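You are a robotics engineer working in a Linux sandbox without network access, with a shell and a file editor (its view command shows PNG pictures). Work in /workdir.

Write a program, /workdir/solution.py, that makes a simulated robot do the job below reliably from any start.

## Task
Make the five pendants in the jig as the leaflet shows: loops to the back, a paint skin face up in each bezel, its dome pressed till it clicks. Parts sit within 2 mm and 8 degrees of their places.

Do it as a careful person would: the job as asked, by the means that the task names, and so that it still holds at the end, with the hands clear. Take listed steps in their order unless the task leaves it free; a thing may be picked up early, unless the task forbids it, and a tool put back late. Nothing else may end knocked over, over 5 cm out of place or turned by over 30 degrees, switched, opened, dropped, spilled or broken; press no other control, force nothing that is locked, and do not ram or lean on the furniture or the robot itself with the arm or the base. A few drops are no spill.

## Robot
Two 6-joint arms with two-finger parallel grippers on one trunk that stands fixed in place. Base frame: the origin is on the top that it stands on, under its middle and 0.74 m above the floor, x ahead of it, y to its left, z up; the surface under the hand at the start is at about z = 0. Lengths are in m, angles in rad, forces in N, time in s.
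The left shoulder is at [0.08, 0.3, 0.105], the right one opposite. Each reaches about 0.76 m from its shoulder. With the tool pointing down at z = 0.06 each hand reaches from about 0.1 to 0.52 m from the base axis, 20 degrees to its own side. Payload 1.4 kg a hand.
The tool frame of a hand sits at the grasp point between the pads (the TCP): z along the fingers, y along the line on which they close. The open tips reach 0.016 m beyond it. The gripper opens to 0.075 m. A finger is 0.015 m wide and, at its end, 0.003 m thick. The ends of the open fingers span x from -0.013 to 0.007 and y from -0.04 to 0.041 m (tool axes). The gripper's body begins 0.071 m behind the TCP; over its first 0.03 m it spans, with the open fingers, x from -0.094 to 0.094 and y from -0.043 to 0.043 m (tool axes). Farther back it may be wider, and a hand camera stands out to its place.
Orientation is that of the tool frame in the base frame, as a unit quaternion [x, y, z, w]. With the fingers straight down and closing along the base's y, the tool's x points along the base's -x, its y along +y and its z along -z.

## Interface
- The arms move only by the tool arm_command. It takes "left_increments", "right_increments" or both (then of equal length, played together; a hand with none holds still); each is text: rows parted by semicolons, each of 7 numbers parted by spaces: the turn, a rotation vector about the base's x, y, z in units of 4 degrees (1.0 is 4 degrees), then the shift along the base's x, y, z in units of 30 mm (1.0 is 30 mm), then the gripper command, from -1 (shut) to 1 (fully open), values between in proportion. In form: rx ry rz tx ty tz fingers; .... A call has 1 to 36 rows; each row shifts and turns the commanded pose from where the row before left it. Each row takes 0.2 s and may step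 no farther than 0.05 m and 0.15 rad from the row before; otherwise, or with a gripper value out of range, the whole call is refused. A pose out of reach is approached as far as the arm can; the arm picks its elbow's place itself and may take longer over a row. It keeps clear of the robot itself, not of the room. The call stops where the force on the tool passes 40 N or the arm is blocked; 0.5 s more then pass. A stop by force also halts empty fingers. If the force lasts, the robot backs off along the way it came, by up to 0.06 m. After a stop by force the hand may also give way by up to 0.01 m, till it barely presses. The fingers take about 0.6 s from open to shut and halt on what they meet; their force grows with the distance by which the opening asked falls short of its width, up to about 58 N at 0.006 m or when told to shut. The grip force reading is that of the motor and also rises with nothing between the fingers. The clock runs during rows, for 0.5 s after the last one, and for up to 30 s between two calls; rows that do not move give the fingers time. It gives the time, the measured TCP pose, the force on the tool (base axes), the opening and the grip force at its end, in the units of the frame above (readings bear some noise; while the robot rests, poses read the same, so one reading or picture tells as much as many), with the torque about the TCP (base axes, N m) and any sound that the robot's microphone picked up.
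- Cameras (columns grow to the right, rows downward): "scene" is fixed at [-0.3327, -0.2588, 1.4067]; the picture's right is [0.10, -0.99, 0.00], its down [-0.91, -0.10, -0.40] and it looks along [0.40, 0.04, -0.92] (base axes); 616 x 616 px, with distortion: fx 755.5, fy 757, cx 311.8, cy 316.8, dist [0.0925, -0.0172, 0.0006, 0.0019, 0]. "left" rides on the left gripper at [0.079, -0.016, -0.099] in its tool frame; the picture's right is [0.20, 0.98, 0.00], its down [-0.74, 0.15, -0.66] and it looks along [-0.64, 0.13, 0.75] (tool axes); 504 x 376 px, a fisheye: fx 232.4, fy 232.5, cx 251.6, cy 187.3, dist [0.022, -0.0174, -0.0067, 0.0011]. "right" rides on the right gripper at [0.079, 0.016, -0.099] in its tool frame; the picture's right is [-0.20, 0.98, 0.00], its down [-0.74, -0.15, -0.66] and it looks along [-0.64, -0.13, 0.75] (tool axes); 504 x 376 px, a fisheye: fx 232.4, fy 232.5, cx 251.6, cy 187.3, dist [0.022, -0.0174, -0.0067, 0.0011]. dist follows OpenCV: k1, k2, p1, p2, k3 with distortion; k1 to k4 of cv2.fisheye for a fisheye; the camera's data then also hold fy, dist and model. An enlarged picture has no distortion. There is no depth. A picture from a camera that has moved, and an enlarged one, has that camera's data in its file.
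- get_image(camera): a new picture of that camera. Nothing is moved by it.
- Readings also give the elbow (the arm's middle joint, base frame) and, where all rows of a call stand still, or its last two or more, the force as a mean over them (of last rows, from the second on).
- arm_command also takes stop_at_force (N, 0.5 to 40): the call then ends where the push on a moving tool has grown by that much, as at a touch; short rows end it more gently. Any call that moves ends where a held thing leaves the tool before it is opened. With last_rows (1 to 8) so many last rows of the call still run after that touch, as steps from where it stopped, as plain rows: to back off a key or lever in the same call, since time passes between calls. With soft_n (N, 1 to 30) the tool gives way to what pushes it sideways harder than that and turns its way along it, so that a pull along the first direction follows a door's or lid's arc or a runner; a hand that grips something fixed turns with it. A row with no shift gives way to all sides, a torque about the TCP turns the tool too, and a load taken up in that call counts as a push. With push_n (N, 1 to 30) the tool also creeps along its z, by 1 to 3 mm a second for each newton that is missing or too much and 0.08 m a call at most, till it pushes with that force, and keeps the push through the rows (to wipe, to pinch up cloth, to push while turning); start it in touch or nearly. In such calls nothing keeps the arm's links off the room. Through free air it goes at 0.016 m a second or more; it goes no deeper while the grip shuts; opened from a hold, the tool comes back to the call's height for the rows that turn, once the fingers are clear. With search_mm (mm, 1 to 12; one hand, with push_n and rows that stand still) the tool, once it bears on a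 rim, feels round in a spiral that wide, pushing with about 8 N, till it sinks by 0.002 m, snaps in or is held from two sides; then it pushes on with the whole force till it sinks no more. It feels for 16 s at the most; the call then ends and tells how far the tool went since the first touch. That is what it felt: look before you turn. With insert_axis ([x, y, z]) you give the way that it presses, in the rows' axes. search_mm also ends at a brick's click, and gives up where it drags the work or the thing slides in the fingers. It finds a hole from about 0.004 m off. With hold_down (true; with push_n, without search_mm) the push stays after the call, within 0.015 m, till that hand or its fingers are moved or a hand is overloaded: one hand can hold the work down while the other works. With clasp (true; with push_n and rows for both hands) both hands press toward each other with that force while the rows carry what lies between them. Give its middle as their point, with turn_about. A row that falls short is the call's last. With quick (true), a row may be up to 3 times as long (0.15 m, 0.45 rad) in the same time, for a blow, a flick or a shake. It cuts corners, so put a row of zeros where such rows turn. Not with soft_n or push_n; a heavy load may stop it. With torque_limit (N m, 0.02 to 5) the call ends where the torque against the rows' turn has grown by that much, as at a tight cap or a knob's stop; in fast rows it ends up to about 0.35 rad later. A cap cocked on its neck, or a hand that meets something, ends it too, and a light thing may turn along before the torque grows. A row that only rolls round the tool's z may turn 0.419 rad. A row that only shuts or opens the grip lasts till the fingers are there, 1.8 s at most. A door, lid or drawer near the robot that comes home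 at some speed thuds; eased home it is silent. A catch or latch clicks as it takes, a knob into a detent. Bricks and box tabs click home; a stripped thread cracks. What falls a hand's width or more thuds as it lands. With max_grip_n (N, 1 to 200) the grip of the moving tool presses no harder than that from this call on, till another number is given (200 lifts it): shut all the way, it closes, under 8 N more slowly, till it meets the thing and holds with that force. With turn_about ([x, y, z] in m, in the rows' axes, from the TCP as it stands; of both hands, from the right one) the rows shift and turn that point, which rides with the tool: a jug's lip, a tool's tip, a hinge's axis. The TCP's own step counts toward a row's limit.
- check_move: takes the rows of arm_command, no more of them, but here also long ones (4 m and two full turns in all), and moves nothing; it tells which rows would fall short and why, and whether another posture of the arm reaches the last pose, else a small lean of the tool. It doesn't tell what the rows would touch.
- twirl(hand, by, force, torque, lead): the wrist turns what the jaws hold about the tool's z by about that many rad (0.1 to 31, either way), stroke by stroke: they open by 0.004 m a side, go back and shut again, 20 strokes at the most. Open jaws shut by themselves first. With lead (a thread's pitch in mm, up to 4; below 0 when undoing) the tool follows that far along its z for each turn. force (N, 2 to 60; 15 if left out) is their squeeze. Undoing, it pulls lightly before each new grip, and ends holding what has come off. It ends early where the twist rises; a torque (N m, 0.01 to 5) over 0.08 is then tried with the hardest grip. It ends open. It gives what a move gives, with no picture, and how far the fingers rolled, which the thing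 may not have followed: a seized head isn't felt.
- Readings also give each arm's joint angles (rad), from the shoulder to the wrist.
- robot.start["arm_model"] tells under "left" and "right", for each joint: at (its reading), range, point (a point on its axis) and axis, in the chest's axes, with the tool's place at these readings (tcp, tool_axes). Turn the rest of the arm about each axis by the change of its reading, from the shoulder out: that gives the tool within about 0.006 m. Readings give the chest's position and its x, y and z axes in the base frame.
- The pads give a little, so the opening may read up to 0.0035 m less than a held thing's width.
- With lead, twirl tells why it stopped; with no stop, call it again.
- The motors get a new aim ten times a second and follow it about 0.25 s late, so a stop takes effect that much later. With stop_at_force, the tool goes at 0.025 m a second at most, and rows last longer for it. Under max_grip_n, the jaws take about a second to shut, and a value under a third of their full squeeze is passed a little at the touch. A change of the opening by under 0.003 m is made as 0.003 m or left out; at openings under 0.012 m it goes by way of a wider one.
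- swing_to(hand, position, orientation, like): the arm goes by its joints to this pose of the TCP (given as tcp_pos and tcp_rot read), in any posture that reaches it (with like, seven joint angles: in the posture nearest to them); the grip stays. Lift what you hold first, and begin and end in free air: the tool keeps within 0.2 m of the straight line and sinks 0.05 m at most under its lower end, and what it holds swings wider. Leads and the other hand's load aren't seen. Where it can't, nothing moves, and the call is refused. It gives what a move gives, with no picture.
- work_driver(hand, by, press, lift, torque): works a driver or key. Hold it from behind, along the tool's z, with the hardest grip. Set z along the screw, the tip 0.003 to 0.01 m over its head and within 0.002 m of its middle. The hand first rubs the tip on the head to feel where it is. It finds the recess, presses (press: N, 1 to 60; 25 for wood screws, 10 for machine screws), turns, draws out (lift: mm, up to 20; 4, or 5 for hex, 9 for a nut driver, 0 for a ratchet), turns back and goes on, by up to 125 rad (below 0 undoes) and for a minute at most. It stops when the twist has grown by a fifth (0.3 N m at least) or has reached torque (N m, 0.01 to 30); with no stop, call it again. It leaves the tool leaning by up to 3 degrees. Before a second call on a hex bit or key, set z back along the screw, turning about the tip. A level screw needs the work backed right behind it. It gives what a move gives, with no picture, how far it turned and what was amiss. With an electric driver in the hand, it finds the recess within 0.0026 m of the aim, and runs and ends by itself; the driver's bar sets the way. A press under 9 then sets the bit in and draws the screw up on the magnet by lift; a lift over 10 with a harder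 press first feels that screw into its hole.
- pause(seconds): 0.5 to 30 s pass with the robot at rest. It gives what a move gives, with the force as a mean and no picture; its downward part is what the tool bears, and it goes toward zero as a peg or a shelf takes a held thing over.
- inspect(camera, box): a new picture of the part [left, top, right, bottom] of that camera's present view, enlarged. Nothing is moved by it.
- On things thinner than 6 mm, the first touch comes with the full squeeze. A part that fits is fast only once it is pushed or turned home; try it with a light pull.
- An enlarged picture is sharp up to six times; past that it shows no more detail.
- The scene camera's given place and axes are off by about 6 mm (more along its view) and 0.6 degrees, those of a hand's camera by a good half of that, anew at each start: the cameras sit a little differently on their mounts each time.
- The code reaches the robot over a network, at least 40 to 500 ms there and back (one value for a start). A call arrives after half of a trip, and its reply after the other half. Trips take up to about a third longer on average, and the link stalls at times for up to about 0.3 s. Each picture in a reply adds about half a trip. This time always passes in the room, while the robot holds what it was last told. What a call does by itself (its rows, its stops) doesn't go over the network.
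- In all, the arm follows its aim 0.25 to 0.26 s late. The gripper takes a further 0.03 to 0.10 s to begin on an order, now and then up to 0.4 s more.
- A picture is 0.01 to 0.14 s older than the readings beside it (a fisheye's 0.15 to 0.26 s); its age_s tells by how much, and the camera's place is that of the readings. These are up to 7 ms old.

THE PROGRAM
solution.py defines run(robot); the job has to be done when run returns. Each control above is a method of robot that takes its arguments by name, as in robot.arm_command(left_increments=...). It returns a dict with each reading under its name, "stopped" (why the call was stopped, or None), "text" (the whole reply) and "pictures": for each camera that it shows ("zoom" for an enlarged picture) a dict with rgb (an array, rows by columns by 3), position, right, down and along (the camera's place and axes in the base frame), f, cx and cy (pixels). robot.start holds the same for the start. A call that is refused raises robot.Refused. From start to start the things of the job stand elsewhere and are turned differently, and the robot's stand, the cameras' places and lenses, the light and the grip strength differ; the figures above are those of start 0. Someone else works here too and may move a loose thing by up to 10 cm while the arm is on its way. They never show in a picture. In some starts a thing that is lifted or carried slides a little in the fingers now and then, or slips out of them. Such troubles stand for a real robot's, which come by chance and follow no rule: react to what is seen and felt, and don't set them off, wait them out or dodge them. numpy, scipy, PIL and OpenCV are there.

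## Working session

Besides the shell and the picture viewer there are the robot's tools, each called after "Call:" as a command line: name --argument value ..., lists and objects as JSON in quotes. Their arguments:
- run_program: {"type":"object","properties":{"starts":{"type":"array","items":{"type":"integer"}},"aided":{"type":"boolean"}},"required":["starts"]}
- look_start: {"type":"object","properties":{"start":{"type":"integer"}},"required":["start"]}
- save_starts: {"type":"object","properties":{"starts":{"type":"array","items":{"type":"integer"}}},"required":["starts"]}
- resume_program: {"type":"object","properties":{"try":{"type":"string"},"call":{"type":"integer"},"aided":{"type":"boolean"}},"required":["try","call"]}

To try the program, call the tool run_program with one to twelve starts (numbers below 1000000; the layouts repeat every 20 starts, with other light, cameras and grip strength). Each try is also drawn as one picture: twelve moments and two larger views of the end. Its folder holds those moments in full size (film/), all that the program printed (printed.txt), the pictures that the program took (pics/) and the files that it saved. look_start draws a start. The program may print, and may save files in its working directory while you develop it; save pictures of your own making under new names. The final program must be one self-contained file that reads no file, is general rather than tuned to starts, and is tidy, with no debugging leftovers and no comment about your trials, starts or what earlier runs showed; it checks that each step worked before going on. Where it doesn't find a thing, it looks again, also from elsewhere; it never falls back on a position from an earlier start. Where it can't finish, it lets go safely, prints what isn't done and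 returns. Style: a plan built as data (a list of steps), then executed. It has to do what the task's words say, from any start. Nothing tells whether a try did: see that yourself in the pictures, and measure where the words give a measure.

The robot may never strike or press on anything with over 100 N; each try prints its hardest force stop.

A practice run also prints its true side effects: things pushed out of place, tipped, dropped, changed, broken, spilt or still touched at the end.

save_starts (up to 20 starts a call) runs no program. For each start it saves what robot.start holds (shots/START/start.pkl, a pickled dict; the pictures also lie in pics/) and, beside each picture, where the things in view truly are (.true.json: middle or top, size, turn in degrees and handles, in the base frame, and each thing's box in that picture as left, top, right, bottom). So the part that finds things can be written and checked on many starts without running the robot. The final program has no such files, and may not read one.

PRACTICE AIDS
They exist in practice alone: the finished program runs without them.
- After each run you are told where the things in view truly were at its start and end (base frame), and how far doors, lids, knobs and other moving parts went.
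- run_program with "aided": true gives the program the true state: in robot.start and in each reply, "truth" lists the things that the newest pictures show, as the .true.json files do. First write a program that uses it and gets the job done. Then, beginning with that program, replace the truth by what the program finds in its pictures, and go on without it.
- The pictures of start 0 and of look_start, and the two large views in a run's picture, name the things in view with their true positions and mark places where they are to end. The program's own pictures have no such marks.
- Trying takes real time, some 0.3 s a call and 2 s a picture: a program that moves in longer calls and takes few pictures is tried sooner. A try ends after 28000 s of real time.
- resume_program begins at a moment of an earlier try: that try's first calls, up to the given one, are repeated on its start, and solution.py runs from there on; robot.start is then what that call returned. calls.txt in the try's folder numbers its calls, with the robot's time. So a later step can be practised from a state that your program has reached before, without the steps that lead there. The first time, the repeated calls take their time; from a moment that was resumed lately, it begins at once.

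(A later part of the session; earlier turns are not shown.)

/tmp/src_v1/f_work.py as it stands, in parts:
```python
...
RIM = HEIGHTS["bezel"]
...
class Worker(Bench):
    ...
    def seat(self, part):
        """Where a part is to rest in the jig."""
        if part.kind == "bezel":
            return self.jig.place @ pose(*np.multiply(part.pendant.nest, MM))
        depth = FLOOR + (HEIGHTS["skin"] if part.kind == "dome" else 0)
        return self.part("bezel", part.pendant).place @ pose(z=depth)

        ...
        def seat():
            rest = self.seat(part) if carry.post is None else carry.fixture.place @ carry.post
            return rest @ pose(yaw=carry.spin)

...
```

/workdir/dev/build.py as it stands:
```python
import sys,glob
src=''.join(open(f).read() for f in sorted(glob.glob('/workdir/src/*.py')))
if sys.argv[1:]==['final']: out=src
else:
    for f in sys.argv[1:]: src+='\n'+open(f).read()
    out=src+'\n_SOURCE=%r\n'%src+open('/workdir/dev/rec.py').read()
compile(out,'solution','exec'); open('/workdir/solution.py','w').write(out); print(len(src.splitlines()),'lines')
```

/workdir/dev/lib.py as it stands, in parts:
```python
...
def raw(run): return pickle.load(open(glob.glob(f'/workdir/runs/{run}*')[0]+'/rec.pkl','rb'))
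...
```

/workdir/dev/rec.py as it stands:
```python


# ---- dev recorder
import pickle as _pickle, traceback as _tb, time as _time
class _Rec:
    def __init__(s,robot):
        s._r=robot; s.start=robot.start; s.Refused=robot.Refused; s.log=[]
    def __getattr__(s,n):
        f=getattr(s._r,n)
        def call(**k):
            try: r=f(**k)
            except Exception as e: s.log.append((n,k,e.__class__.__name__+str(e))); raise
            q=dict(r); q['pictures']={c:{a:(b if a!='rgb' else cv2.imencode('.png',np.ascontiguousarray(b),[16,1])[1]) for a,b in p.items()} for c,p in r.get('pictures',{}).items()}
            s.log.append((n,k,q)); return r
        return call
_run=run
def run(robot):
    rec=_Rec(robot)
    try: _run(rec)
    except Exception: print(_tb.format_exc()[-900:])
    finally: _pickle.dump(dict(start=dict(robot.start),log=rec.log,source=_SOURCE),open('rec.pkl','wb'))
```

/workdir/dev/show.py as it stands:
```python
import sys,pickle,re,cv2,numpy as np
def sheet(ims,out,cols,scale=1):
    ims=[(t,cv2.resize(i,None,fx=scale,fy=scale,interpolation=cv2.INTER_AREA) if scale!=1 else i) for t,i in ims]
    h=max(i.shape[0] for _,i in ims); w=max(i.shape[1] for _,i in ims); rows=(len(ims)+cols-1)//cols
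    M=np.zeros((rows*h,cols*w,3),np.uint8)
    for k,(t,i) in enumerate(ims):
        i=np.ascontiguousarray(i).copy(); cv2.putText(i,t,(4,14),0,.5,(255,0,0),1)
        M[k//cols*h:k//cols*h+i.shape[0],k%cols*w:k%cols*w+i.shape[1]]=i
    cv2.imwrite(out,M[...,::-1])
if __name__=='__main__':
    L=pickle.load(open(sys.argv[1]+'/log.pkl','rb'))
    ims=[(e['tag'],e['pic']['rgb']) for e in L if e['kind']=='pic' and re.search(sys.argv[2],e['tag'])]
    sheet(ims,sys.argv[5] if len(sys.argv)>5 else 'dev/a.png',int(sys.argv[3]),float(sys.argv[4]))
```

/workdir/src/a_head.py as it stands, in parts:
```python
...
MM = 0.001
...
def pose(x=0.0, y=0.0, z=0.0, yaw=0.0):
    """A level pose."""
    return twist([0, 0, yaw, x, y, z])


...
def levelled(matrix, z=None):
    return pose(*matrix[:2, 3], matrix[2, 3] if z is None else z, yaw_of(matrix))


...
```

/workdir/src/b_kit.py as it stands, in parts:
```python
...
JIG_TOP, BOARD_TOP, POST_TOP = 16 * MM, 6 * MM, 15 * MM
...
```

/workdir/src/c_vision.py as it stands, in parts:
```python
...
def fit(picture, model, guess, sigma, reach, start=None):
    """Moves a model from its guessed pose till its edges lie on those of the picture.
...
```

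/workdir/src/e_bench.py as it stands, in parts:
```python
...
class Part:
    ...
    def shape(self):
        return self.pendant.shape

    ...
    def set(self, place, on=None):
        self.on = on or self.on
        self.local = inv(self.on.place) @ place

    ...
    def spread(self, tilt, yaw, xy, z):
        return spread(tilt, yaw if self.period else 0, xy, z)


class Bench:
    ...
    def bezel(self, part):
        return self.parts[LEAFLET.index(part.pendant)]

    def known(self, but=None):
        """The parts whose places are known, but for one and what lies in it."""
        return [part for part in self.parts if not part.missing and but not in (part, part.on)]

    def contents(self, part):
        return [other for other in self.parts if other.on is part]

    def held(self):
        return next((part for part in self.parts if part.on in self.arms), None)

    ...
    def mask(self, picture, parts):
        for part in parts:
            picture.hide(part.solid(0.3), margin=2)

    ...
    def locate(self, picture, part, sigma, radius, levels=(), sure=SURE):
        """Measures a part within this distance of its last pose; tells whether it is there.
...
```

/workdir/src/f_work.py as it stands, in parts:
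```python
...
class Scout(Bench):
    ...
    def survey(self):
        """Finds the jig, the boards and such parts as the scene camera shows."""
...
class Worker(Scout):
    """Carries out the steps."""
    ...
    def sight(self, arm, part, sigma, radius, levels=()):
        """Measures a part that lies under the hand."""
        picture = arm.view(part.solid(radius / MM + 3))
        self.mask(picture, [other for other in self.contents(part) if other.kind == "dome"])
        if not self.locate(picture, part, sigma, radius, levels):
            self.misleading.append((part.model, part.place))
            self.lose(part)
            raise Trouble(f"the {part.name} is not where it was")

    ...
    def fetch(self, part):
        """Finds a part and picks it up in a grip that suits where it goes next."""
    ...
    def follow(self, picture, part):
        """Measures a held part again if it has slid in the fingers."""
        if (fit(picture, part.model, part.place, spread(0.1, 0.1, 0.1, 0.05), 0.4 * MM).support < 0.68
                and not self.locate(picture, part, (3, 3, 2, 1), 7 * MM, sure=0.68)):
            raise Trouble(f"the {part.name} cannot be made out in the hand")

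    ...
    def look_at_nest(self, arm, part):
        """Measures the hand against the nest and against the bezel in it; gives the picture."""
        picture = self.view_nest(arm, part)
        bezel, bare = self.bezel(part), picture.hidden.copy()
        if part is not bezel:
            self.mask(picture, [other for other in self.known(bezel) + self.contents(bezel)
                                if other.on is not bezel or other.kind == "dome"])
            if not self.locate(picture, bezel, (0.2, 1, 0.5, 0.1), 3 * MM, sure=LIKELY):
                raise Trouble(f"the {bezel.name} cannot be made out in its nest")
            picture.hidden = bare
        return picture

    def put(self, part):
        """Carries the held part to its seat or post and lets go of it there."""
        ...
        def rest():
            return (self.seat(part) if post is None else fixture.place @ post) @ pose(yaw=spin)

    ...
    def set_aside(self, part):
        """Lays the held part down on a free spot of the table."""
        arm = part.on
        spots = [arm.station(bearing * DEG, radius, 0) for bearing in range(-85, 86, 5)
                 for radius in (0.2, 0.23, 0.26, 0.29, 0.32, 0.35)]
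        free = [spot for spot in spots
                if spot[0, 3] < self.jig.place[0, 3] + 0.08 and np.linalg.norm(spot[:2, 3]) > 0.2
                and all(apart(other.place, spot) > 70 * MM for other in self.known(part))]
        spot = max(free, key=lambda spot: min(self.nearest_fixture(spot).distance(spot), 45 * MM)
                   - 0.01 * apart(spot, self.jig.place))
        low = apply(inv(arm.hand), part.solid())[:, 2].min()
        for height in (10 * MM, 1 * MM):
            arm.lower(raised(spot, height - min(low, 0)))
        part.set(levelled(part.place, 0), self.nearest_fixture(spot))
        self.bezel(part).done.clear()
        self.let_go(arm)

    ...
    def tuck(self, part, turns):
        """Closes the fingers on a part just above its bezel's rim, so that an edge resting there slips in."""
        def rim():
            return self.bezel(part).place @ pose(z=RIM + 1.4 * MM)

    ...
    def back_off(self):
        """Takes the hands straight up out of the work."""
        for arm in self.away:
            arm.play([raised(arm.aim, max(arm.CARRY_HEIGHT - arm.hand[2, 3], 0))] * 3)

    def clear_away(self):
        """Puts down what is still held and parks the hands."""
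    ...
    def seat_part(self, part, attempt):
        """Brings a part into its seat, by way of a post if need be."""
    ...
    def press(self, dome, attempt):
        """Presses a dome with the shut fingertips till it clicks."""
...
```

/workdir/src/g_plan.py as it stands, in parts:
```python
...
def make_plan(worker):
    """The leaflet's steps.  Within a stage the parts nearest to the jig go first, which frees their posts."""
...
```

```bash
cd /workdir; awk '$1>=683 && $1<=770' /tmp/t3.txt | cut -c1-170
```

```text
683 == approach right clear square dome [  0.0   0.0   0.0 |   0.00   0.00   4.00]
685 lower r [ 200.6 -226.5   46. ] [  0.8   0.1   0.2 |   0.40  -0.41   3.01] lag [-10  14  22 -37   6  -9]
686    fit BOARD 1.00/163 [ -0.6  -0.6  -0.0 |   6.48  -3.83   0.10] register
687    fit sq-dome 0.93/115 [  0.2  -0.6   0.2 |  -0.23   1.85  -2.10] sight
688 == pick right clear square dome [  0.0   0.0   0.0 |   0.00   0.00   4.00]
689 lower r [ 198.7 -231.9   29.1] [  0.1  -0.1  -0.4 |  -0.23  -0.53   0.71] lag [-12  16  22 -39   5 -14]
690    fit sq-dome 0.95/115 [  0.4   0.2  -0.0 |   0.01  -0.32   0.73] sight
690 within [ -0.3  -0.2  -0.3 |  -0.25  -0.17  -0.02] True
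691 lower r [ 198.3 -231.9   17.6] [ -0.1  -0.0   0.1 |   0.40  -0.30  -0.21] lag [-11  16  21 -39   5 -12]
692    fit sq-dome 0.96/115 [  0.4   0.1  -0.0 |  -0.01  -0.14  -0.25] sight
692 within [ -0.5  -0.2   0.2 |   0.40  -0.14   0.03] True
693 play {'max_grip_n': 15} w 32.7 F [0.4, 0.9, 1.7] z 16.6 None 
695    fit sq-dome 0.90/77 [  0.1  -0.9  -0.5 |  -0.05   0.08   0.44] pick
695 == put clear square dome
697 lower r [292.9  -1.4  47.9] [  0.3   0.5   0.2 |  -1.73   1.42  -0.03] lag [-11  18  20 -28   7  -9]
698    fit sq-dome 0.87/77 [  0.0   0.0  -0.0 |  -0.02  -0.03  -0.00] follow
699    fit JIG_AND_PLATE 0.82/661 [  0.0   1.0   0.1 |  -0.40  -0.46  -0.02] register
700 lower r [292.4  -1.5  33.9] [ -0.4  -0.4  -0.1 |   1.02   0.02  -1.80] lag [-10  14  21 -31   7  -9]
701    fit JIG 0.86/154 [  0.2  -0.2  -0.0 |  -0.18   0.23   0.13] view_nest
701    fit sq-bezel 0.82/85 [  0.2  -0.0  -0.1 |   0.01   0.07  -0.00] look_at_nest
701    fit sq-dome 0.76/76 [ -0.1  -0.0   0.0 |  -0.07  -0.09  -0.05] follow
701 within [ -0.8  -0.1  -0.0 |   1.25  -0.22  -1.88] True
702 lower r [292.6  -1.3  27.7] [ -0.2  -0.2  -0.1 |   1.13   0.52  -1.30] lag [ -8  12  22 -32   8  -8]
703    fit JIG 0.89/142 [ -0.1   0.1   0.0 |  -0.18  -0.24  -0.21] view_nest
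703    fit sq-bezel 0.79/84 [  0.2  -0.0   0.2 |   0.04   0.00   0.00] look_at_nest
703    fit sq-dome 0.59/76 [ -0.0   0.0  -0.0 |  -0.10  -0.04  -0.03] follow
703    fit sq-dome 0.75/77 [  2.0  -0.8  -0.4 |   0.05  -0.68  -0.01] follow
703 within [  1.7  -1.1  -0.7 |   1.29   0.03  -1.03] False
704 lower r [293.2  -1.1  27.6] [  0.1   0.3   0.0 |   0.75  -0.20   1.53] lag [ -7  16  18 -30   9  -7]
705    fit JIG 0.86/150 [  0.1   0.0  -0.0 |   0.19   0.00   0.11] view_nest
705    fit sq-bezel 0.88/80 [  0.1  -0.0  -0.0 |   0.02   0.04   0.01] look_at_nest
705    fit sq-dome 0.60/77 [ -0.0   0.0  -0.0 |  -0.02   0.02   0.01] follow
705    fit sq-dome 0.86/79 [  9.3   0.4   0.1 |  -0.39  -0.20  -0.40] follow
705 within [  9.1   0.5   0.4 |   0.17  -1.05   0.97] False
706 lower r [293.8  -1.8  27.8] [ -0.1   0.3   0.1 |   0.15  -0.49   1.94] lag [ -6  18  18 -32  11  -6]
707    fit JIG 0.81/158 [ -0.1  -0.4  -0.2 |  -0.13  -0.26   2.16] view_nest
707    fit sq-bezel 0.83/89 [ -0.1  -0.0   0.0 |   0.06   0.12  -0.06] look_at_nest
707    fit sq-dome 0.68/77 [  0.0  -0.0  -0.0 |   0.02   0.21   0.04] follow
707    fit sq-dome 0.77/79 [ -3.3   1.3  -0.3 |   0.05  -1.34   1.91] follow
707 within [ -3.2   2.0   0.2 |   0.32  -1.54   1.01] False
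708 lower r [295.1  -1.7  26.7] [ -0.4  -0.5  -0.1 |  -0.48  -1.09  -0.38] lag [ -7  13  25 -36  11  -8]
709    fit JIG 0.84/166 [  0.1   0.1   0.0 |  -0.35   0.35  -0.41] view_nest
709    fit sq-bezel 0.89/75 [  0.0  -0.1   0.6 |  -0.18   0.06  -0.02] look_at_nest
709    fit sq-dome 0.80/80 [ -0.0  -0.0   0.1 |  -0.03   0.11  -0.01] follow
709 within [ -0.6  -0.5  -0.7 |   0.06  -1.51  -0.15] False
710 lower r [295.5  -1.2  26.7] [ -0.3  -0.2  -0.2 |   0.85  -0.51   1.99] lag [ -7  11  31 -38  11  -8]
711    fit JIG 0.85/154 [  0.0   0.2   0.1 |   0.03  -0.18  -0.41] view_nest
711    fit sq-bezel 0.90/82 [ -0.0   0.0   0.6 |   0.40  -0.28   0.01] look_at_nest
711    fit sq-dome 0.62/80 [ -0.0   0.0  -0.0 |   0.01  -0.05  -0.01] follow
711    fit sq-dome 0.60/78 [  2.0  -0.2  -0.4 |  -0.04  -0.92   1.17] follow
711    fit sq-dome 0.79/100 [ -7.3   1.7  -1.2 |   0.20  -1.06   0.24] follow
711 within [ -7.7   1.0   1.2 |  -2.07  -6.09   1.94] False
712 lower r [301.2  -4.5  27.1] [ -0.5  -0.3  -0.2 |   0.67  -1.44  -0.90] lag [ -6   9  31 -39  13 -10]
713    fit JIG 0.86/159 [ -0.0   0.1  -0.1 |   0.08   0.56  -1.56] view_nest
713    fit sq-bezel 0.80/60 [  0.0   0.0   0.0 |  -0.13   0.31   0.04] look_at_nest
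713    fit sq-dome 0.53/99 [  0.0  -0.0   0.0 |  -0.13  -0.20  -0.04] follow
713    fit sq-dome 0.80/101 [-10.5  -0.8  -0.3 |  -0.37  -1.41  -0.92] follow
713 within [-11.0  -1.4  -0.2 |   0.32  -3.35  -1.61] False
714 lower r [302.7  -4.9  29.9] [ -0.1  -0.5  -0.1 |   2.27  -1.61  -2.15] lag [ -7  10  26 -38  11 -12]
715    fit JIG 0.91/131 [  0.1   0.2   0.3 |   0.51   0.61  -2.00] view_nest
715    fit sq-bezel 0.74/69 [  0.1   0.0  -0.1 |   0.17  -0.36  -0.02] look_at_nest
715    fit sq-dome 0.42/101 [ -0.0   0.0  -0.0 |  -0.03  -0.07  -0.02] follow
715    fit sq-dome 0.64/102 [  1.8   1.3   0.6 |  -1.50  -0.30   0.81] follow
715    fit sq-dome 0.78/110 [ -3.7  -0.4  -0.8 |   0.17  -0.33  -0.93] follow
715 within [ -4.0  -1.4  -1.0 |  -1.30  -7.26  -0.74] False
716 lower r [308.2  -8.7  31.8] [ -0.2  -0.3   0.1 |   1.62  -0.75  -1.64] lag [ -6   8  24 -38  11 -10]
717    fit JIG 0.91/131 [  0.0   0.0   0.1 |  -0.17   0.05  -0.70] view_nest
717    fit sq-bezel 0.86/85 [  0.2   0.0   0.2 |   0.01  -0.12  -0.01] look_at_nest
717    fit sq-dome 0.37/109 [ -0.0  -0.0  -0.0 |  -0.11   0.13   0.02] follow
717    fit sq-dome 0.73/109 [  7.0  -1.0  -0.6 |  -0.94   0.32   1.76] follow
717 within [  6.5  -1.5  -0.5 |   0.96  -0.21   2.68] False
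718 lower r [308.4  -9.3  28.1] [  0.3   0.2  -0.0 |  -0.65  -0.01   2.27] lag [ -7  12  23 -38  10 -12]
719    fit JIG 0.89/147 [ -0.1  -0.2  -0.1 |  -0.45  -0.47   0.92] view_nest
719    fit sq-bezel 0.82/83 [  0.1  -0.0   0.1 |  -0.03   0.06   0.03] look_at_nest
719    fit sq-dome 0.31/109 [ -0.0   0.0   0.0 |   0.17   0.01   0.00] follow
719    fit sq-dome 0.54/110 [  1.1  -1.5  -0.7 |   0.32  -0.88  -0.96] follow
719    fit sq-dome 0.89/111 [ -4.2  -0.4  -0.0 |  -0.64  -0.34  -1.57] follow
719 within [ -3.8   0.0  -0.1 |  -1.18  -6.65  -0.41] False
719 PRINT To seat the clear square dome: the right hand does not settle where it should.
720 == put clear square dome
721 lower r [314.5 -10.1  51.4] [ -0.4  -0.6   0.2 |   0.84  -1.17  -5.00] lag [ -7   6  22 -37   9 -11]
722    fit sq-dome 0.20/112 [ -0.0  -0.0   0.0 |  -0.13   0.06   0.00] follow
722    fit sq-dome 0.30/112 [ -1.4  -1.8   1.6 |   0.44   1.12  -0.95] follow
722    fit sq-dome 0.57/114 [  5.7  -0.4  -0.8 |  -0.14  -0.05   0.17] follow
722    fit sq-dome 0.51/108 [ -5.1  -9.1   1.0 |  -1.02   1.90  -9.01] follow
722    fit sq-dome 0.63/112 [  3.5  -3.8  -2.6 |   0.40   1.62  -2.23] follow
722    fit sq-dome 0.59/112 [  9.4  -3.4  -1.5 |  -1.77   2.23  -2.70] follow
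722    fit sq-dome 0.55/126 [ -2.7  12.5  -0.3 |  -1.18   2.65  -5.52] follow
722    fit sq-dome 0.59/116 [-11.3   2.0   2.3 |  -2.36   4.66  -9.33] follow
722    fit sq-dome 0.53/108 [ -2.0  -0.9   7.7 |  -2.72   2.31  -9.01] follow
722    fit sq-dome 0.65/111 [  8.7   6.4   7.7 |  -2.03   1.40  -1.80] follow
722    fit sq-dome 0.56/100 [  0.9   0.2  -0.4 |  -0.80   1.75  -3.74] follow
722    fit sq-dome 0.57/113 [ 13.9  -0.2   0.1 |   1.73   1.69  -1.54] follow
722    fit sq-dome 0.50/126 [  1.9   5.9  -6.0 |   2.92   4.03  -6.70] follow
722    fit sq-dome 0.46/127 [ -6.1   7.1  -0.3 |  -0.15   0.13  -3.98] follow
722    fit sq-dome 0.42/126 [  3.5   0.1   1.2 |  -4.42   7.76  -7.63] follow
722    fit sq-dome 0.50/114 [  7.1   0.3   3.5 |  -2.02   1.50  -1.94] follow
723    fit JIG_AND_PLATE 0.82/561 [ -0.1   0.4   0.0 |   0.19   0.54  -0.30] register
724 lower r [321.8  -8.8  31.7] [  0.8   0.5   0.0 |  -0.49   0.87   4.02] lag [ -7  14  19 -33   8 -11]
725    fit JIG 0.83/179 [ -0.1  -0.3  -0.1 |  -1.71  -0.87   2.60] view_nest
725    fit sq-bezel 0.71/73 [ -0.2   0.0   0.0 |   0.12   0.06   0.00] look_at_nest
725    fit sq-dome 0.47/112 [ -0.0   0.0   0.0 |  -0.03   0.06   0.02] follow
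725    fit sq-dome 0.58/113 [ -0.8  -3.7   0.1 |   0.42   0.03   1.28] follow
725    fit sq-dome 0.83/111 [ -1.1  -0.3  -3.1 |   0.38   0.28   0.25] follow
725 within [  0.0   0.5  -0.0 |   1.07  -5.27   1.41] False
726 lower r [328.1  -7.4  31.9] [  0.1   0.1   0.1 |   0.16  -0.12   1.42] lag [ -7  16  17 -33   8 -11]
727    fit JIG 0.84/185 [ -0.0  -0.1  -0.0 |  -0.09  -0.27  -0.14] view_nest
727    fit sq-bezel 0.76/50 [  0.0  -0.0   0.0 |  -0.04   0.13   0.00] look_at_nest
727    fit sq-dome 0.27/111 [ -0.0  -0.0  -0.0 |  -0.10   0.08  -0.00] follow
727    fit sq-dome 0.73/100 [  1.2  -0.0  -0.4 |   0.88  -1.78   0.17] follow
727 within [  1.3   0.2  -0.2 |   1.24  -1.97   2.49] False
728 lower r [329.8  -6.1  31. ] [  0.1   0.0   0.2 |  -0.21   0.51   0.04] lag [ -7  16  18 -32   7  -9]
729    fit JIG 0.84/193 [  0.1  -0.1   0.0 |  -0.09   0.15   0.34] view_nest
729    fit sq-bezel 0.91/69 [ -0.0  -0.0  -0.1 |  -0.06   0.11  -0.01] look_at_nest
729    fit sq-dome 0.35/100 [ -0.0   0.0   0.0 |   0.20   0.00   0.01] follow
729    fit sq-dome 0.73/100 [ -0.4   3.1  -0.2 |   0.81  -1.73   1.39] follow
729 within [ -0.1   3.3   0.2 |   0.70  -1.55   0.49] False
730 lower r [331.8  -5.2  30.2] [  0.1  -0.0  -0.2 |  -0.91  -0.07   0.92] lag [ -8  16  21 -34   7 -12]
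731    fit JIG 0.88/178 [  0.1  -0.0  -0.1 |   0.26  -0.27  -0.02] view_nest
731    fit sq-bezel 0.84/69 [ -0.0  -0.0   0.0 |  -0.11   0.12  -0.01] look_at_nest
731    fit sq-dome 0.26/100 [ -0.0  -0.0  -0.0 |  -0.33  -0.01  -0.01] follow
731    fit sq-dome 0.73/100 [ -0.6  -0.5   0.0 |   1.43  -1.60   0.18] follow
731 within [ -0.6  -0.5  -0.2 |   0.17  -1.62   0.59] True
732 lower r [333.3  -4.   27.5] [ -0.3  -0.1   0.3 |   0.23  -0.25  -3.17] lag [ -8  12  20 -32   8  -9]
733    fit JIG 0.87/188 [  0.0   0.0   0.1 |  -0.25   0.01  -0.26] view_nest
733    fit sq-bezel 0.65/71 [  0.3  -0.0  -0.1 |   0.05  -0.82   0.09] look_at_nest
733    fit sq-dome 0.51/100 [  0.0  -0.0  -0.0 |  -0.25  -0.05  -0.01] follow
733    fit sq-dome 0.75/100 [ -1.4   0.2  -0.6 |   0.64  -0.16   0.19] follow
733 within [ -2.0   0.2  -0.2 |   1.46   0.26  -2.96] False
734 lower r [332.7  -2.8  27.6] [ -0.7  -0.4  -0.3 |   0.42  -1.58  -2.61] lag [ -8   7  23 -36   9 -11]
735    fit JIG 0.83/206 [ -0.1  -0.0  -0.1 |   0.26   0.25   0.14] view_nest
735    fit sq-bezel 0.90/50 [  0.0  -0.0  -0.6 |  -0.26   0.25  -0.00] look_at_nest
735    fit sq-dome 0.58/100 [ -0.0   0.0   0.0 |   0.22   0.52   0.02] follow
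735    fit sq-dome 0.89/112 [ -3.1  -0.0   0.2 |   1.17  -1.07   0.61] follow
735 within [ -3.7  -0.2   0.5 |   0.75  -3.33  -2.31] False
736 lower r [334.3  -2.4  27.5] [ -0.4  -0.3  -0.1 |  -0.03  -1.12  -1.96] lag [ -9   3  24 -38   9 -13]
737    fit JIG 0.86/183 [  0.0   0.1   0.1 |  -0.15  -0.06  -0.67] view_nest
737    fit sq-bezel 0.80/65 [ -0.1  -0.0   0.6 |   0.33  -1.00  -0.07] look_at_nest
737    fit sq-dome 0.35/112 [ -0.0   0.0  -0.0 |   0.03   0.14   0.00] follow
737    fit sq-dome 0.77/112 [  0.8  -0.2   0.8 |   0.69   0.85  -1.80] follow
737 within [  0.5  -0.6   0.0 |   0.58   0.81  -1.98] False
738 lower r [332.4  -1.9  28. ] [  0.1  -0.1   0.0 |   0.24   0.66  -0.07] lag [ -9   3  24 -38   8 -13]
739    fit JIG 0.85/185 [  0.0  -0.0  -0.1 |   0.19   0.08  -0.34] view_nest
739    fit sq-bezel 0.69/64 [ -0.1   0.0  -0.0 |   0.11  -0.08  -0.03] look_at_nest
739    fit sq-dome 0.36/112 [ -0.0  -0.0  -0.0 |  -0.03   0.16   0.00] follow
739    fit sq-dome 0.74/112 [ -0.8  -3.6  -0.3 |   1.23  -0.61   0.13] follow
739 within [ -0.8  -3.6  -0.2 |   1.02  -0.03  -0.01] False
740 lower r [333.1  -1.1  28.4] [  0.1  -0.1  -0.1 |   1.31  -0.40  -1.83] lag [ -8   4  18 -33   7 -13]
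741    fit JIG 0.86/192 [ -0.1   0.2   0.1 |  -0.50  -0.20  -0.02] view_nest
741    fit sq-bezel 0.67/104 [  0.1  -0.0   0.1 |  -0.14  -0.04   0.04] look_at_nest
741    fit sq-dome 0.54/112 [ -0.0   0.0   0.0 |   0.12  -0.13  -0.03] follow
741    fit sq-dome 0.68/111 [  1.2  -0.7  -0.0 |  -0.77   0.89  -0.51] follow
741 within [  1.2  -1.0  -0.2 |   1.43   0.75  -1.86] False
742 lower r [332.   -1.   28.4] [  0.4   0.1   0.2 |  -0.12   0.71   1.84] lag [ -8   7  18 -33   5 -12]
743    fit JIG 0.83/185 [ -0.0   0.1   0.1 |   0.20   0.02   0.24] view_nest
743    fit sq-bezel 0.69/77 [ -0.1  -0.0  -0.1 |   0.04   0.04  -0.05] look_at_nest
743    fit sq-dome 0.44/111 [  0.0  -0.0  -0.0 |  -0.20  -0.11   0.01] follow
743    fit sq-dome 0.84/112 [ -0.7   3.5   0.0 |  -0.83  -0.69  -1.31] follow
743 within [  0.1   3.6   0.2 |  -0.75   0.10   0.11] True
744 play {'max_grip_n': 15} w 44.5 F [-0.4, 0.6, -0.8] z 30.0 None 
745 == is_seated right clear square dome 
746    fit JIG 0.81/226 [ -0.1  -0.0  -0.0 |   0.14   0.07   0.54] view_nest
746    fit sq-bezel 0.81/99 [ -0.1  -0.0  -0.1 |  -0.00   0.17  -0.03] look_at_nest
746    fit sq-dome 0.88/111 [  2.9  -1.1  -0.3 |   0.26   1.84  -3.87] is_seated
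746    -> True [  2.3  -1.2  -0.2 |   0.26   1.64  -1.89]
747 play {'max_grip_n': 15} w 0.0 F [0.7, 0.8, 0.1] z 46.5 None 
749 lower r [291.2   0.5  52. ] [ -0.4  -0.1   0.2 |  -0.82  -0.01  -2.72] lag [ -8  -4  23 -33   9  -9]
750    fit JIG 0.82/142 [  0.2  -0.2  -0.1 |   2.32   0.14   0.22] view_nest
750    fit sq-bezel 0.93/68 [ -0.0  -0.0   0.1 |  -0.12   1.04  -0.00] look_at_nest
751 lower r [292.2  -1.7  40. ] [ -0.0   0.0   0.1 |  -0.22  -0.30   1.35] lag [ -9  -3  25 -35   9  -8]
752    fit JIG 0.86/170 [  0.1   0.1   0.0 |  -0.10   0.15  -0.21] view_nest
752    fit sq-bezel 0.96/92 [  0.1  -0.0   0.1 |  -0.02   0.00  -0.00] look_at_nest
752 within [ -0.2  -0.0  -0.0 |  -0.12  -0.37   1.47] True
753 play {'stop_at_force': 28} w 0.0 F [0.4, -0.2, -0.6] z 21.4 stopped in row 23 (right hand): the force on the tool changed by as much as was asked; the commanded pose 
754 PRINT To press the clear square dome: the clear square dome did not click.
755 == search clear square dome
764    fit BOARD 1.00/181 [ -0.8  -1.1  -1.9 |   0.47 -13.34  -0.27] register
765 == approach right clear square dome [  0.0   0.0   0.0 |   0.00   0.00   4.00]
767 lower r [ 281.5 -226.8   46. ] [  2.3   0.5  -0.2 |  -1.27   5.20  -5.49] lag [-10  11  -5  20   4 -13]
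768    fit BOARD 1.00/121 [  0.5   0.4  -0.4 |   0.52  -2.23  -0.80] register
769    fit sq-dome 0.31/115 [  0.4   0.6   0.7 |   0.07  -1.01  -1.63] sight
769    fit sq-dome 0.49/115 [ -0.3   0.1   0.1 |   0.20   0.84  -0.95] sight
769    fit sq-dome 0.46/114 [  5.1  -0.2  -0.2 |   0.26   0.41  -0.69] sight
769    fit sq-dome 0.43/115 [ -3.1   0.2   0.3 |   0.60  -2.65   3.86] sight
769    fit sq-dome 0.49/115 [  5.3  -0.2  -0.1 |   0.37  -0.36   0.39] sight
769    fit sq-dome 0.46/114 [  5.1  -0.2  -0.2 |   0.26   0.41  -0.69] sight
769    fit sq-dome 0.50/111 [  1.5  -1.7  -0.7 |   0.26   1.78  -4.15] sight
769    fit sq-dome 0.46/112 [  0.2  -1.6  -0.5 |   0.80  -2.31   4.36] sight
769    fit sq-dome 0.51/113 [ -1.3  -1.2  -0.5 |   0.52  -0.46   0.81] sight
769    fit sq-dome 0.50/111 [  1.5  -1.7  -0.7 |   0.26   1.78  -4.15] sight
769    fit sq-dome 0.46/113 [  2.9  -9.9   0.5 |   1.68   2.54  -4.34] sight
769    fit sq-dome 0.44/114 [  0.5  -9.4   0.3 |   0.73  -3.08   5.13] sight
769    fit sq-dome 0.50/114 [  1.7 -10.0   0.2 |   1.13  -0.80   1.60] sight
769    fit sq-dome 0.46/113 [  2.9  -9.9   0.5 |   1.68   2.54  -4.34] sight
769    fit sq-dome 0.46/115 [ -0.8  -8.7  -0.2 |   1.17   0.07  -0.08] sight
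769    fit sq-dome 0.43/115 [  2.8  -9.3   0.2 |   0.90  -2.51   3.25] sight
769    fit sq-dome 0.50/115 [  5.4  -9.0   0.1 |   1.09  -1.79   1.44] sight
769    fit sq-dome 0.46/115 [ -0.8  -8.7  -0.2 |   1.17   0.07  -0.08] sight
769    fit sq-dome 0.44/115 [  5.7   0.8   0.6 |   0.05   2.34  -1.63] sight
769    fit sq-dome 0.44/116 [ -1.9   0.9   1.0 |   0.49  -2.46   1.84] sight
769    fit sq-dome 0.44/115 [  7.1   0.3   0.3 |   0.32   0.24  -0.79] sight
769    fit sq-dome 0.44/115 [  5.7   0.8   0.6 |   0.05   2.34  -1.63] sight
769    fit sq-dome 0.50/115 [  3.8   9.7   6.2 |  -0.91   0.83  -0.76] sight
769    fit sq-dome 0.43/115 [  2.0   9.8   6.5 |   0.63  -2.98   3.50] sight
769    fit sq-dome 0.50/115 [  4.9  10.1   6.1 |  -0.17  -1.10   1.40] sight
769    fit sq-dome 0.50/115 [  3.8   9.7   6.2 |  -0.91   0.83  -0.76] sight
769    fit sq-dome 0.45/113 [  2.4   8.4   4.9 |  -1.67   2.18  -4.28] sight
769    fit sq-dome 0.46/114 [ -1.5   8.9   5.4 |   0.91  -3.03   4.72] sight
769    fit sq-dome 0.51/114 [  1.3   8.8   4.9 |  -0.13  -0.86   1.21] sight
769    fit sq-dome 0.45/113 [  2.4   8.4   4.9 |  -1.67   2.18  -4.28] sight
769    fit sq-dome 0.47/100 [  0.1  -5.2  -1.1 |   0.74   0.48  -3.50] sight
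769    fit sq-dome 0.49/100 [  1.7  -7.2  -1.4 |   1.48  -1.62   5.74] sight
769    fit sq-dome 0.51/100 [  0.8  -6.1  -1.2 |   1.19  -0.90   3.18] sight
769    fit sq-dome 0.47/100 [  0.1  -5.2  -1.1 |   0.74   0.48  -3.50] sight
769    fit sq-dome 0.51/100 [  6.7 -23.3  -9.4 |   6.16   2.14  -4.39] sight
769    fit sq-dome 0.31/124 [  0.1  -6.8   1.5 |   4.46   1.68  -3.36] sight
769    fit sq-dome 0.34/125 [ -3.9   0.0  -1.5 |   2.23   0.08  -1.58] sight
769    fit sq-dome 0.51/100 [  6.7 -23.3  -9.4 |   6.16   2.14  -4.39] sight
769    fit sq-dome 0.47/116 [  4.5 -19.1  -0.6 |   4.37   1.32  -0.85] sight
769    fit sq-dome 0.26/125 [  3.6  -3.8   5.6 |   4.91   3.74  -5.58] sight
769    fit sq-dome 0.45/115 [  9.6 -19.5   0.0 |   2.39   0.34   2.11] sight
769    fit sq-dome 0.47/116 [  4.5 -19.1  -0.6 |   4.37   1.32  -0.85] sight
769    fit sq-dome 0.44/117 [  1.7   0.6   1.4 |   0.35  -0.98   0.11] sight
769    fit sq-dome 0.49/117 [  2.7   1.0   1.3 |   0.54  -4.05   2.50] sight
769    fit sq-dome 0.46/117 [  0.8   0.7   1.4 |   0.44  -1.70   0.63] sight
769    fit sq-dome 0.44/117 [  1.7   0.6   1.4 |   0.35  -0.98   0.11] sight
769    fit sq-dome 0.29/126 [  3.6  -0.1   0.4 |   0.57  -0.48   0.93] sight
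769    fit sq-dome 0.34/116 [ -3.1   0.6  -1.7 |   1.59  -2.13   3.07] sight
769    fit sq-dome 0.32/116 [ -3.1   2.9  -1.9 |   0.63  -1.13   0.40] sight
769    fit sq-dome 0.29/126 [  3.6  -0.1   0.4 |   0.57  -0.48   0.93] sight
769    fit sq-dome 0.49/100 [ 10.8  12.4  -0.3 |  -1.84   1.45  -2.27] sight
769    fit sq-dome 0.49/100 [ 14.7   5.8  -2.4 |   0.71  -0.34   2.09] sight
769    fit sq-dome 0.52/100 [ 14.2   7.8   3.8 |   1.04  -0.38   3.07] sight
769    fit sq-dome 0.49/100 [ 10.8  12.4  -0.3 |  -1.84   1.45  -2.27] sight
769 PRINT To seat the clear square dome: the clear square dome is not where it was.
```

```bash
cd /workdir/dev; export OMP_NUM_THREADS=1; python3 v.py 016_start3 695,701,703,705,707,709,711,713,719,727,743,746 4 0.9
```

```text
(no output)
```

View /workdir/dev/a.png

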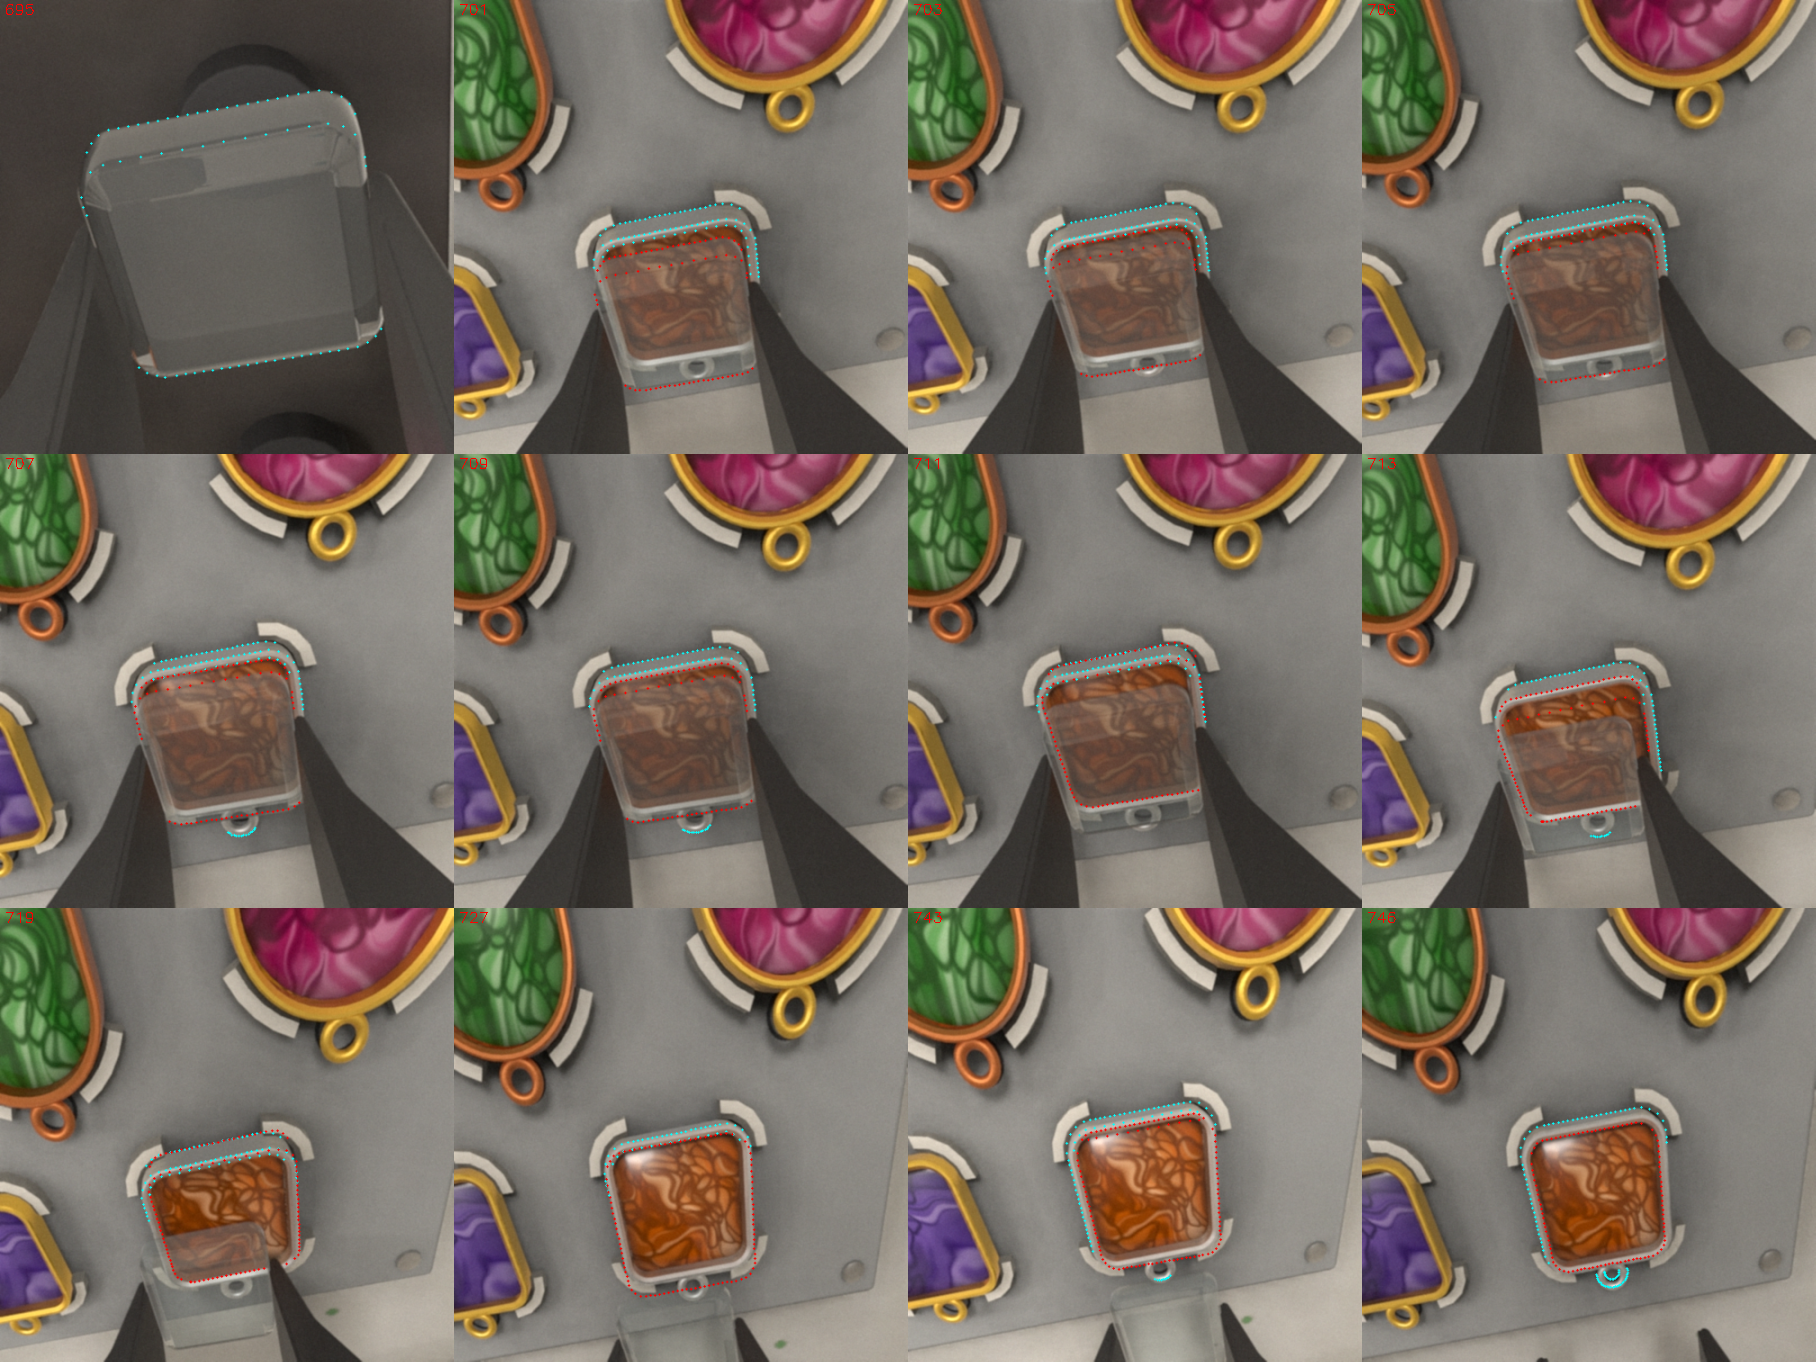

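```bash
cd /workdir/dev; export OMP_NUM_THREADS=1
cat > crop.py <<'E'
"""crop.py RUN:i,j RUN:k ... : central crops of pictures"""
from lib import *
ims=[]; args=[a for a in sys.argv[1:] if ':' in a]; rest=[a for a in sys.argv[1:] if ':' not in a]
for a in args:
    run,idx=a.split(':'); R=raw(run)
    for i in map(int,idx.split(',')):
        im=cv2.imdecode(list(R['log'][i][2]['pictures'].values())[0]['rgb'],1); h=im.shape[0]; k=int(h*float(rest[2]) if rest[2:] else h*.2)
        ims.append((f'{run[-6:]} {i}',cv2.resize(im[k:h-k,k:h-k],(504,504),interpolation=cv2.INTER_CUBIC)))
sheet(ims,'/workdir/dev/a.png',int(rest[0]),float(rest[1]))
E
python3 crop.py 016_start3:291,318,340,364,419,818,862,897,956,972,1108,1120 4 0.8
```

```text
(no output)
```

View /workdir/dev/a.png

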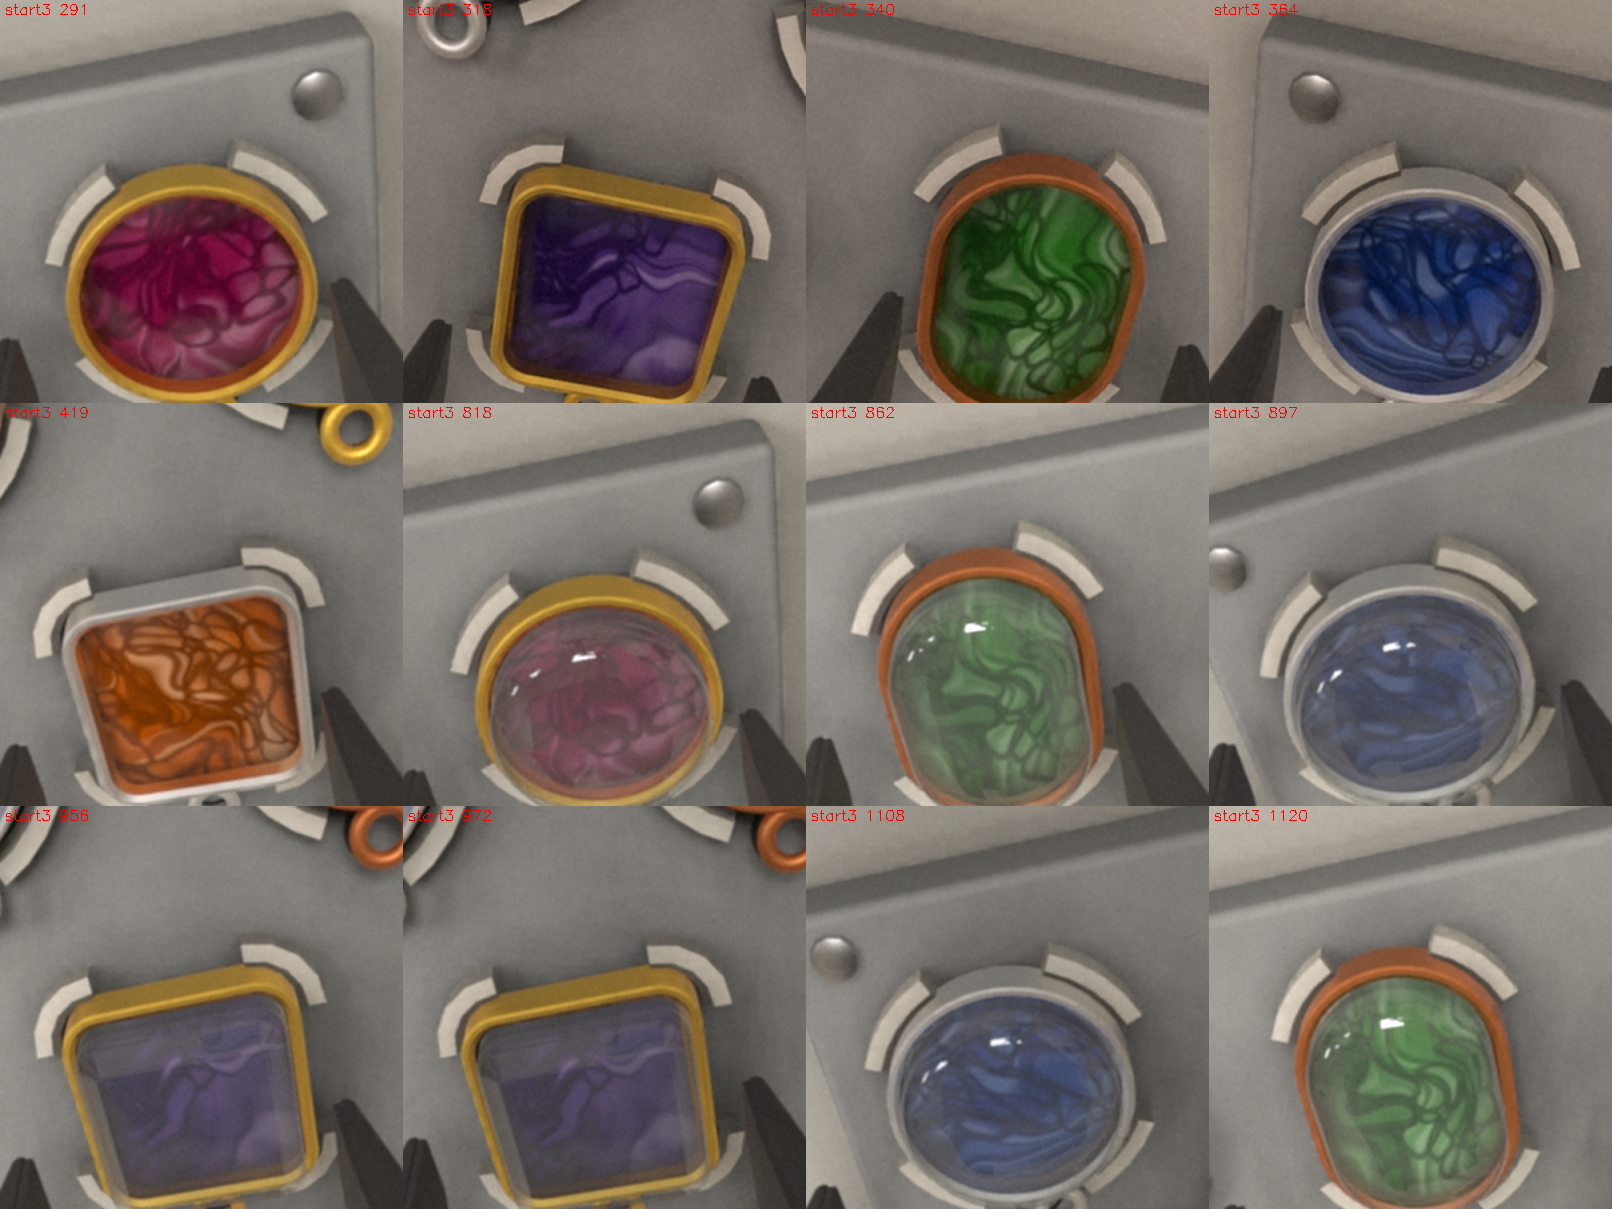

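```bash
cd /workdir; cp -r src /tmp/src_v2; python3 - <<'E'
import re
def sub(f,a,b,n=1):
    s=open(f).read(); assert s.count(a)>=1,(f,a); open(f,'w').write(s.replace(a,b) if n==0 else s.replace(a,b,n))
f='src/f_work.py'
sub(f,'''        self.mask(picture, [other for other in self.contents(part) if other.kind == "dome"])
        if not self.locate(picture, part, sigma''','''        if not self.locate(picture, part, sigma''')
sub(f,'''            self.mask(picture, [other for other in self.known(bezel) + self.contents(bezel)
                                if other.on is not bezel or other.kind == "dome"])
''','''            self.mask(picture, [other for other in self.known(bezel) if other.kind != "dome"])
''')
sub(f,'''        if (fit(picture, part.model, part.place, spread(0.1''','''        if part.kind != "dome" and (fit(picture, part.model, part.place, spread(0.1''')
sub(f,'''        self.mask(picture, [other for other in self.contents(part) if other.kind == "dome"])
        part.set(levelled''','''        part.set(levelled''')
sub(f,'''            return self.bezel(part).place @ pose(z=RIM + 1.4 * MM)''','''            return levelled(self.bezel(part).place, JIG_TOP + RIM + 2.5 * MM)''')
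E
cat > dev/x4.py <<'E'

def run(robot):
    w=Worker(robot); w.survey(); plan=make_plan(w)
    offs={'skin':[(2,0),(0,2),(0,-2),(-1.2,-1.2),(0,-3.5)],'dome':[(0,2),(0,-2),(2,0),(1.2,-1.2),(0,-4)]}
    seat0=w.seat
    def look(arm,part,tag):
        w.look_at_nest(arm,part); print(len(robot.log)-1,part.name,tag)
    for step in plan:
        part=step.part
        if step.action!='seat': continue
        try:
            if part.kind=='bezel': w.seat_part(part,0); part.done.add('seat'); continue
            off=offs[part.kind].pop(0)
            for _ in range(3):
                w.fetch(part)
                if w.carry.post is None: w.seat=lambda p:seat0(p)@(pose(off[0]*MM,off[1]*MM) if p is part else np.eye(4))
                try: w.put(part)
                finally: w.seat=seat0
                if w.carry.post is None: break
            look(w.carry.arm,part,off); part.set(w.seat(part),w.bezel(part))
            if part.kind=='dome' and len(offs['dome'])>1:
                try: w.press(part,0); print('clicked'); look(list(w.away)[0],part,'pressed'); continue
                except Trouble as t: print(t); look(list(w.away)[0],part,'pressed')
            for turns in ((0,),(90,-90)):
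                try: look(w.tuck(part,turns),part,f'tuck {turns}')
                except Trouble as t: print(t)
            part.done.add('seat')
            if part.kind=='dome': w.press(part,0); print('clicked')
        except Trouble as t: print(part.name,t); w.back_off(); w.held() and w.set_aside(w.held())
    w.clear_away()
E
python3 dev/build.py dev/x4.py
```

```text
1629 lines
```

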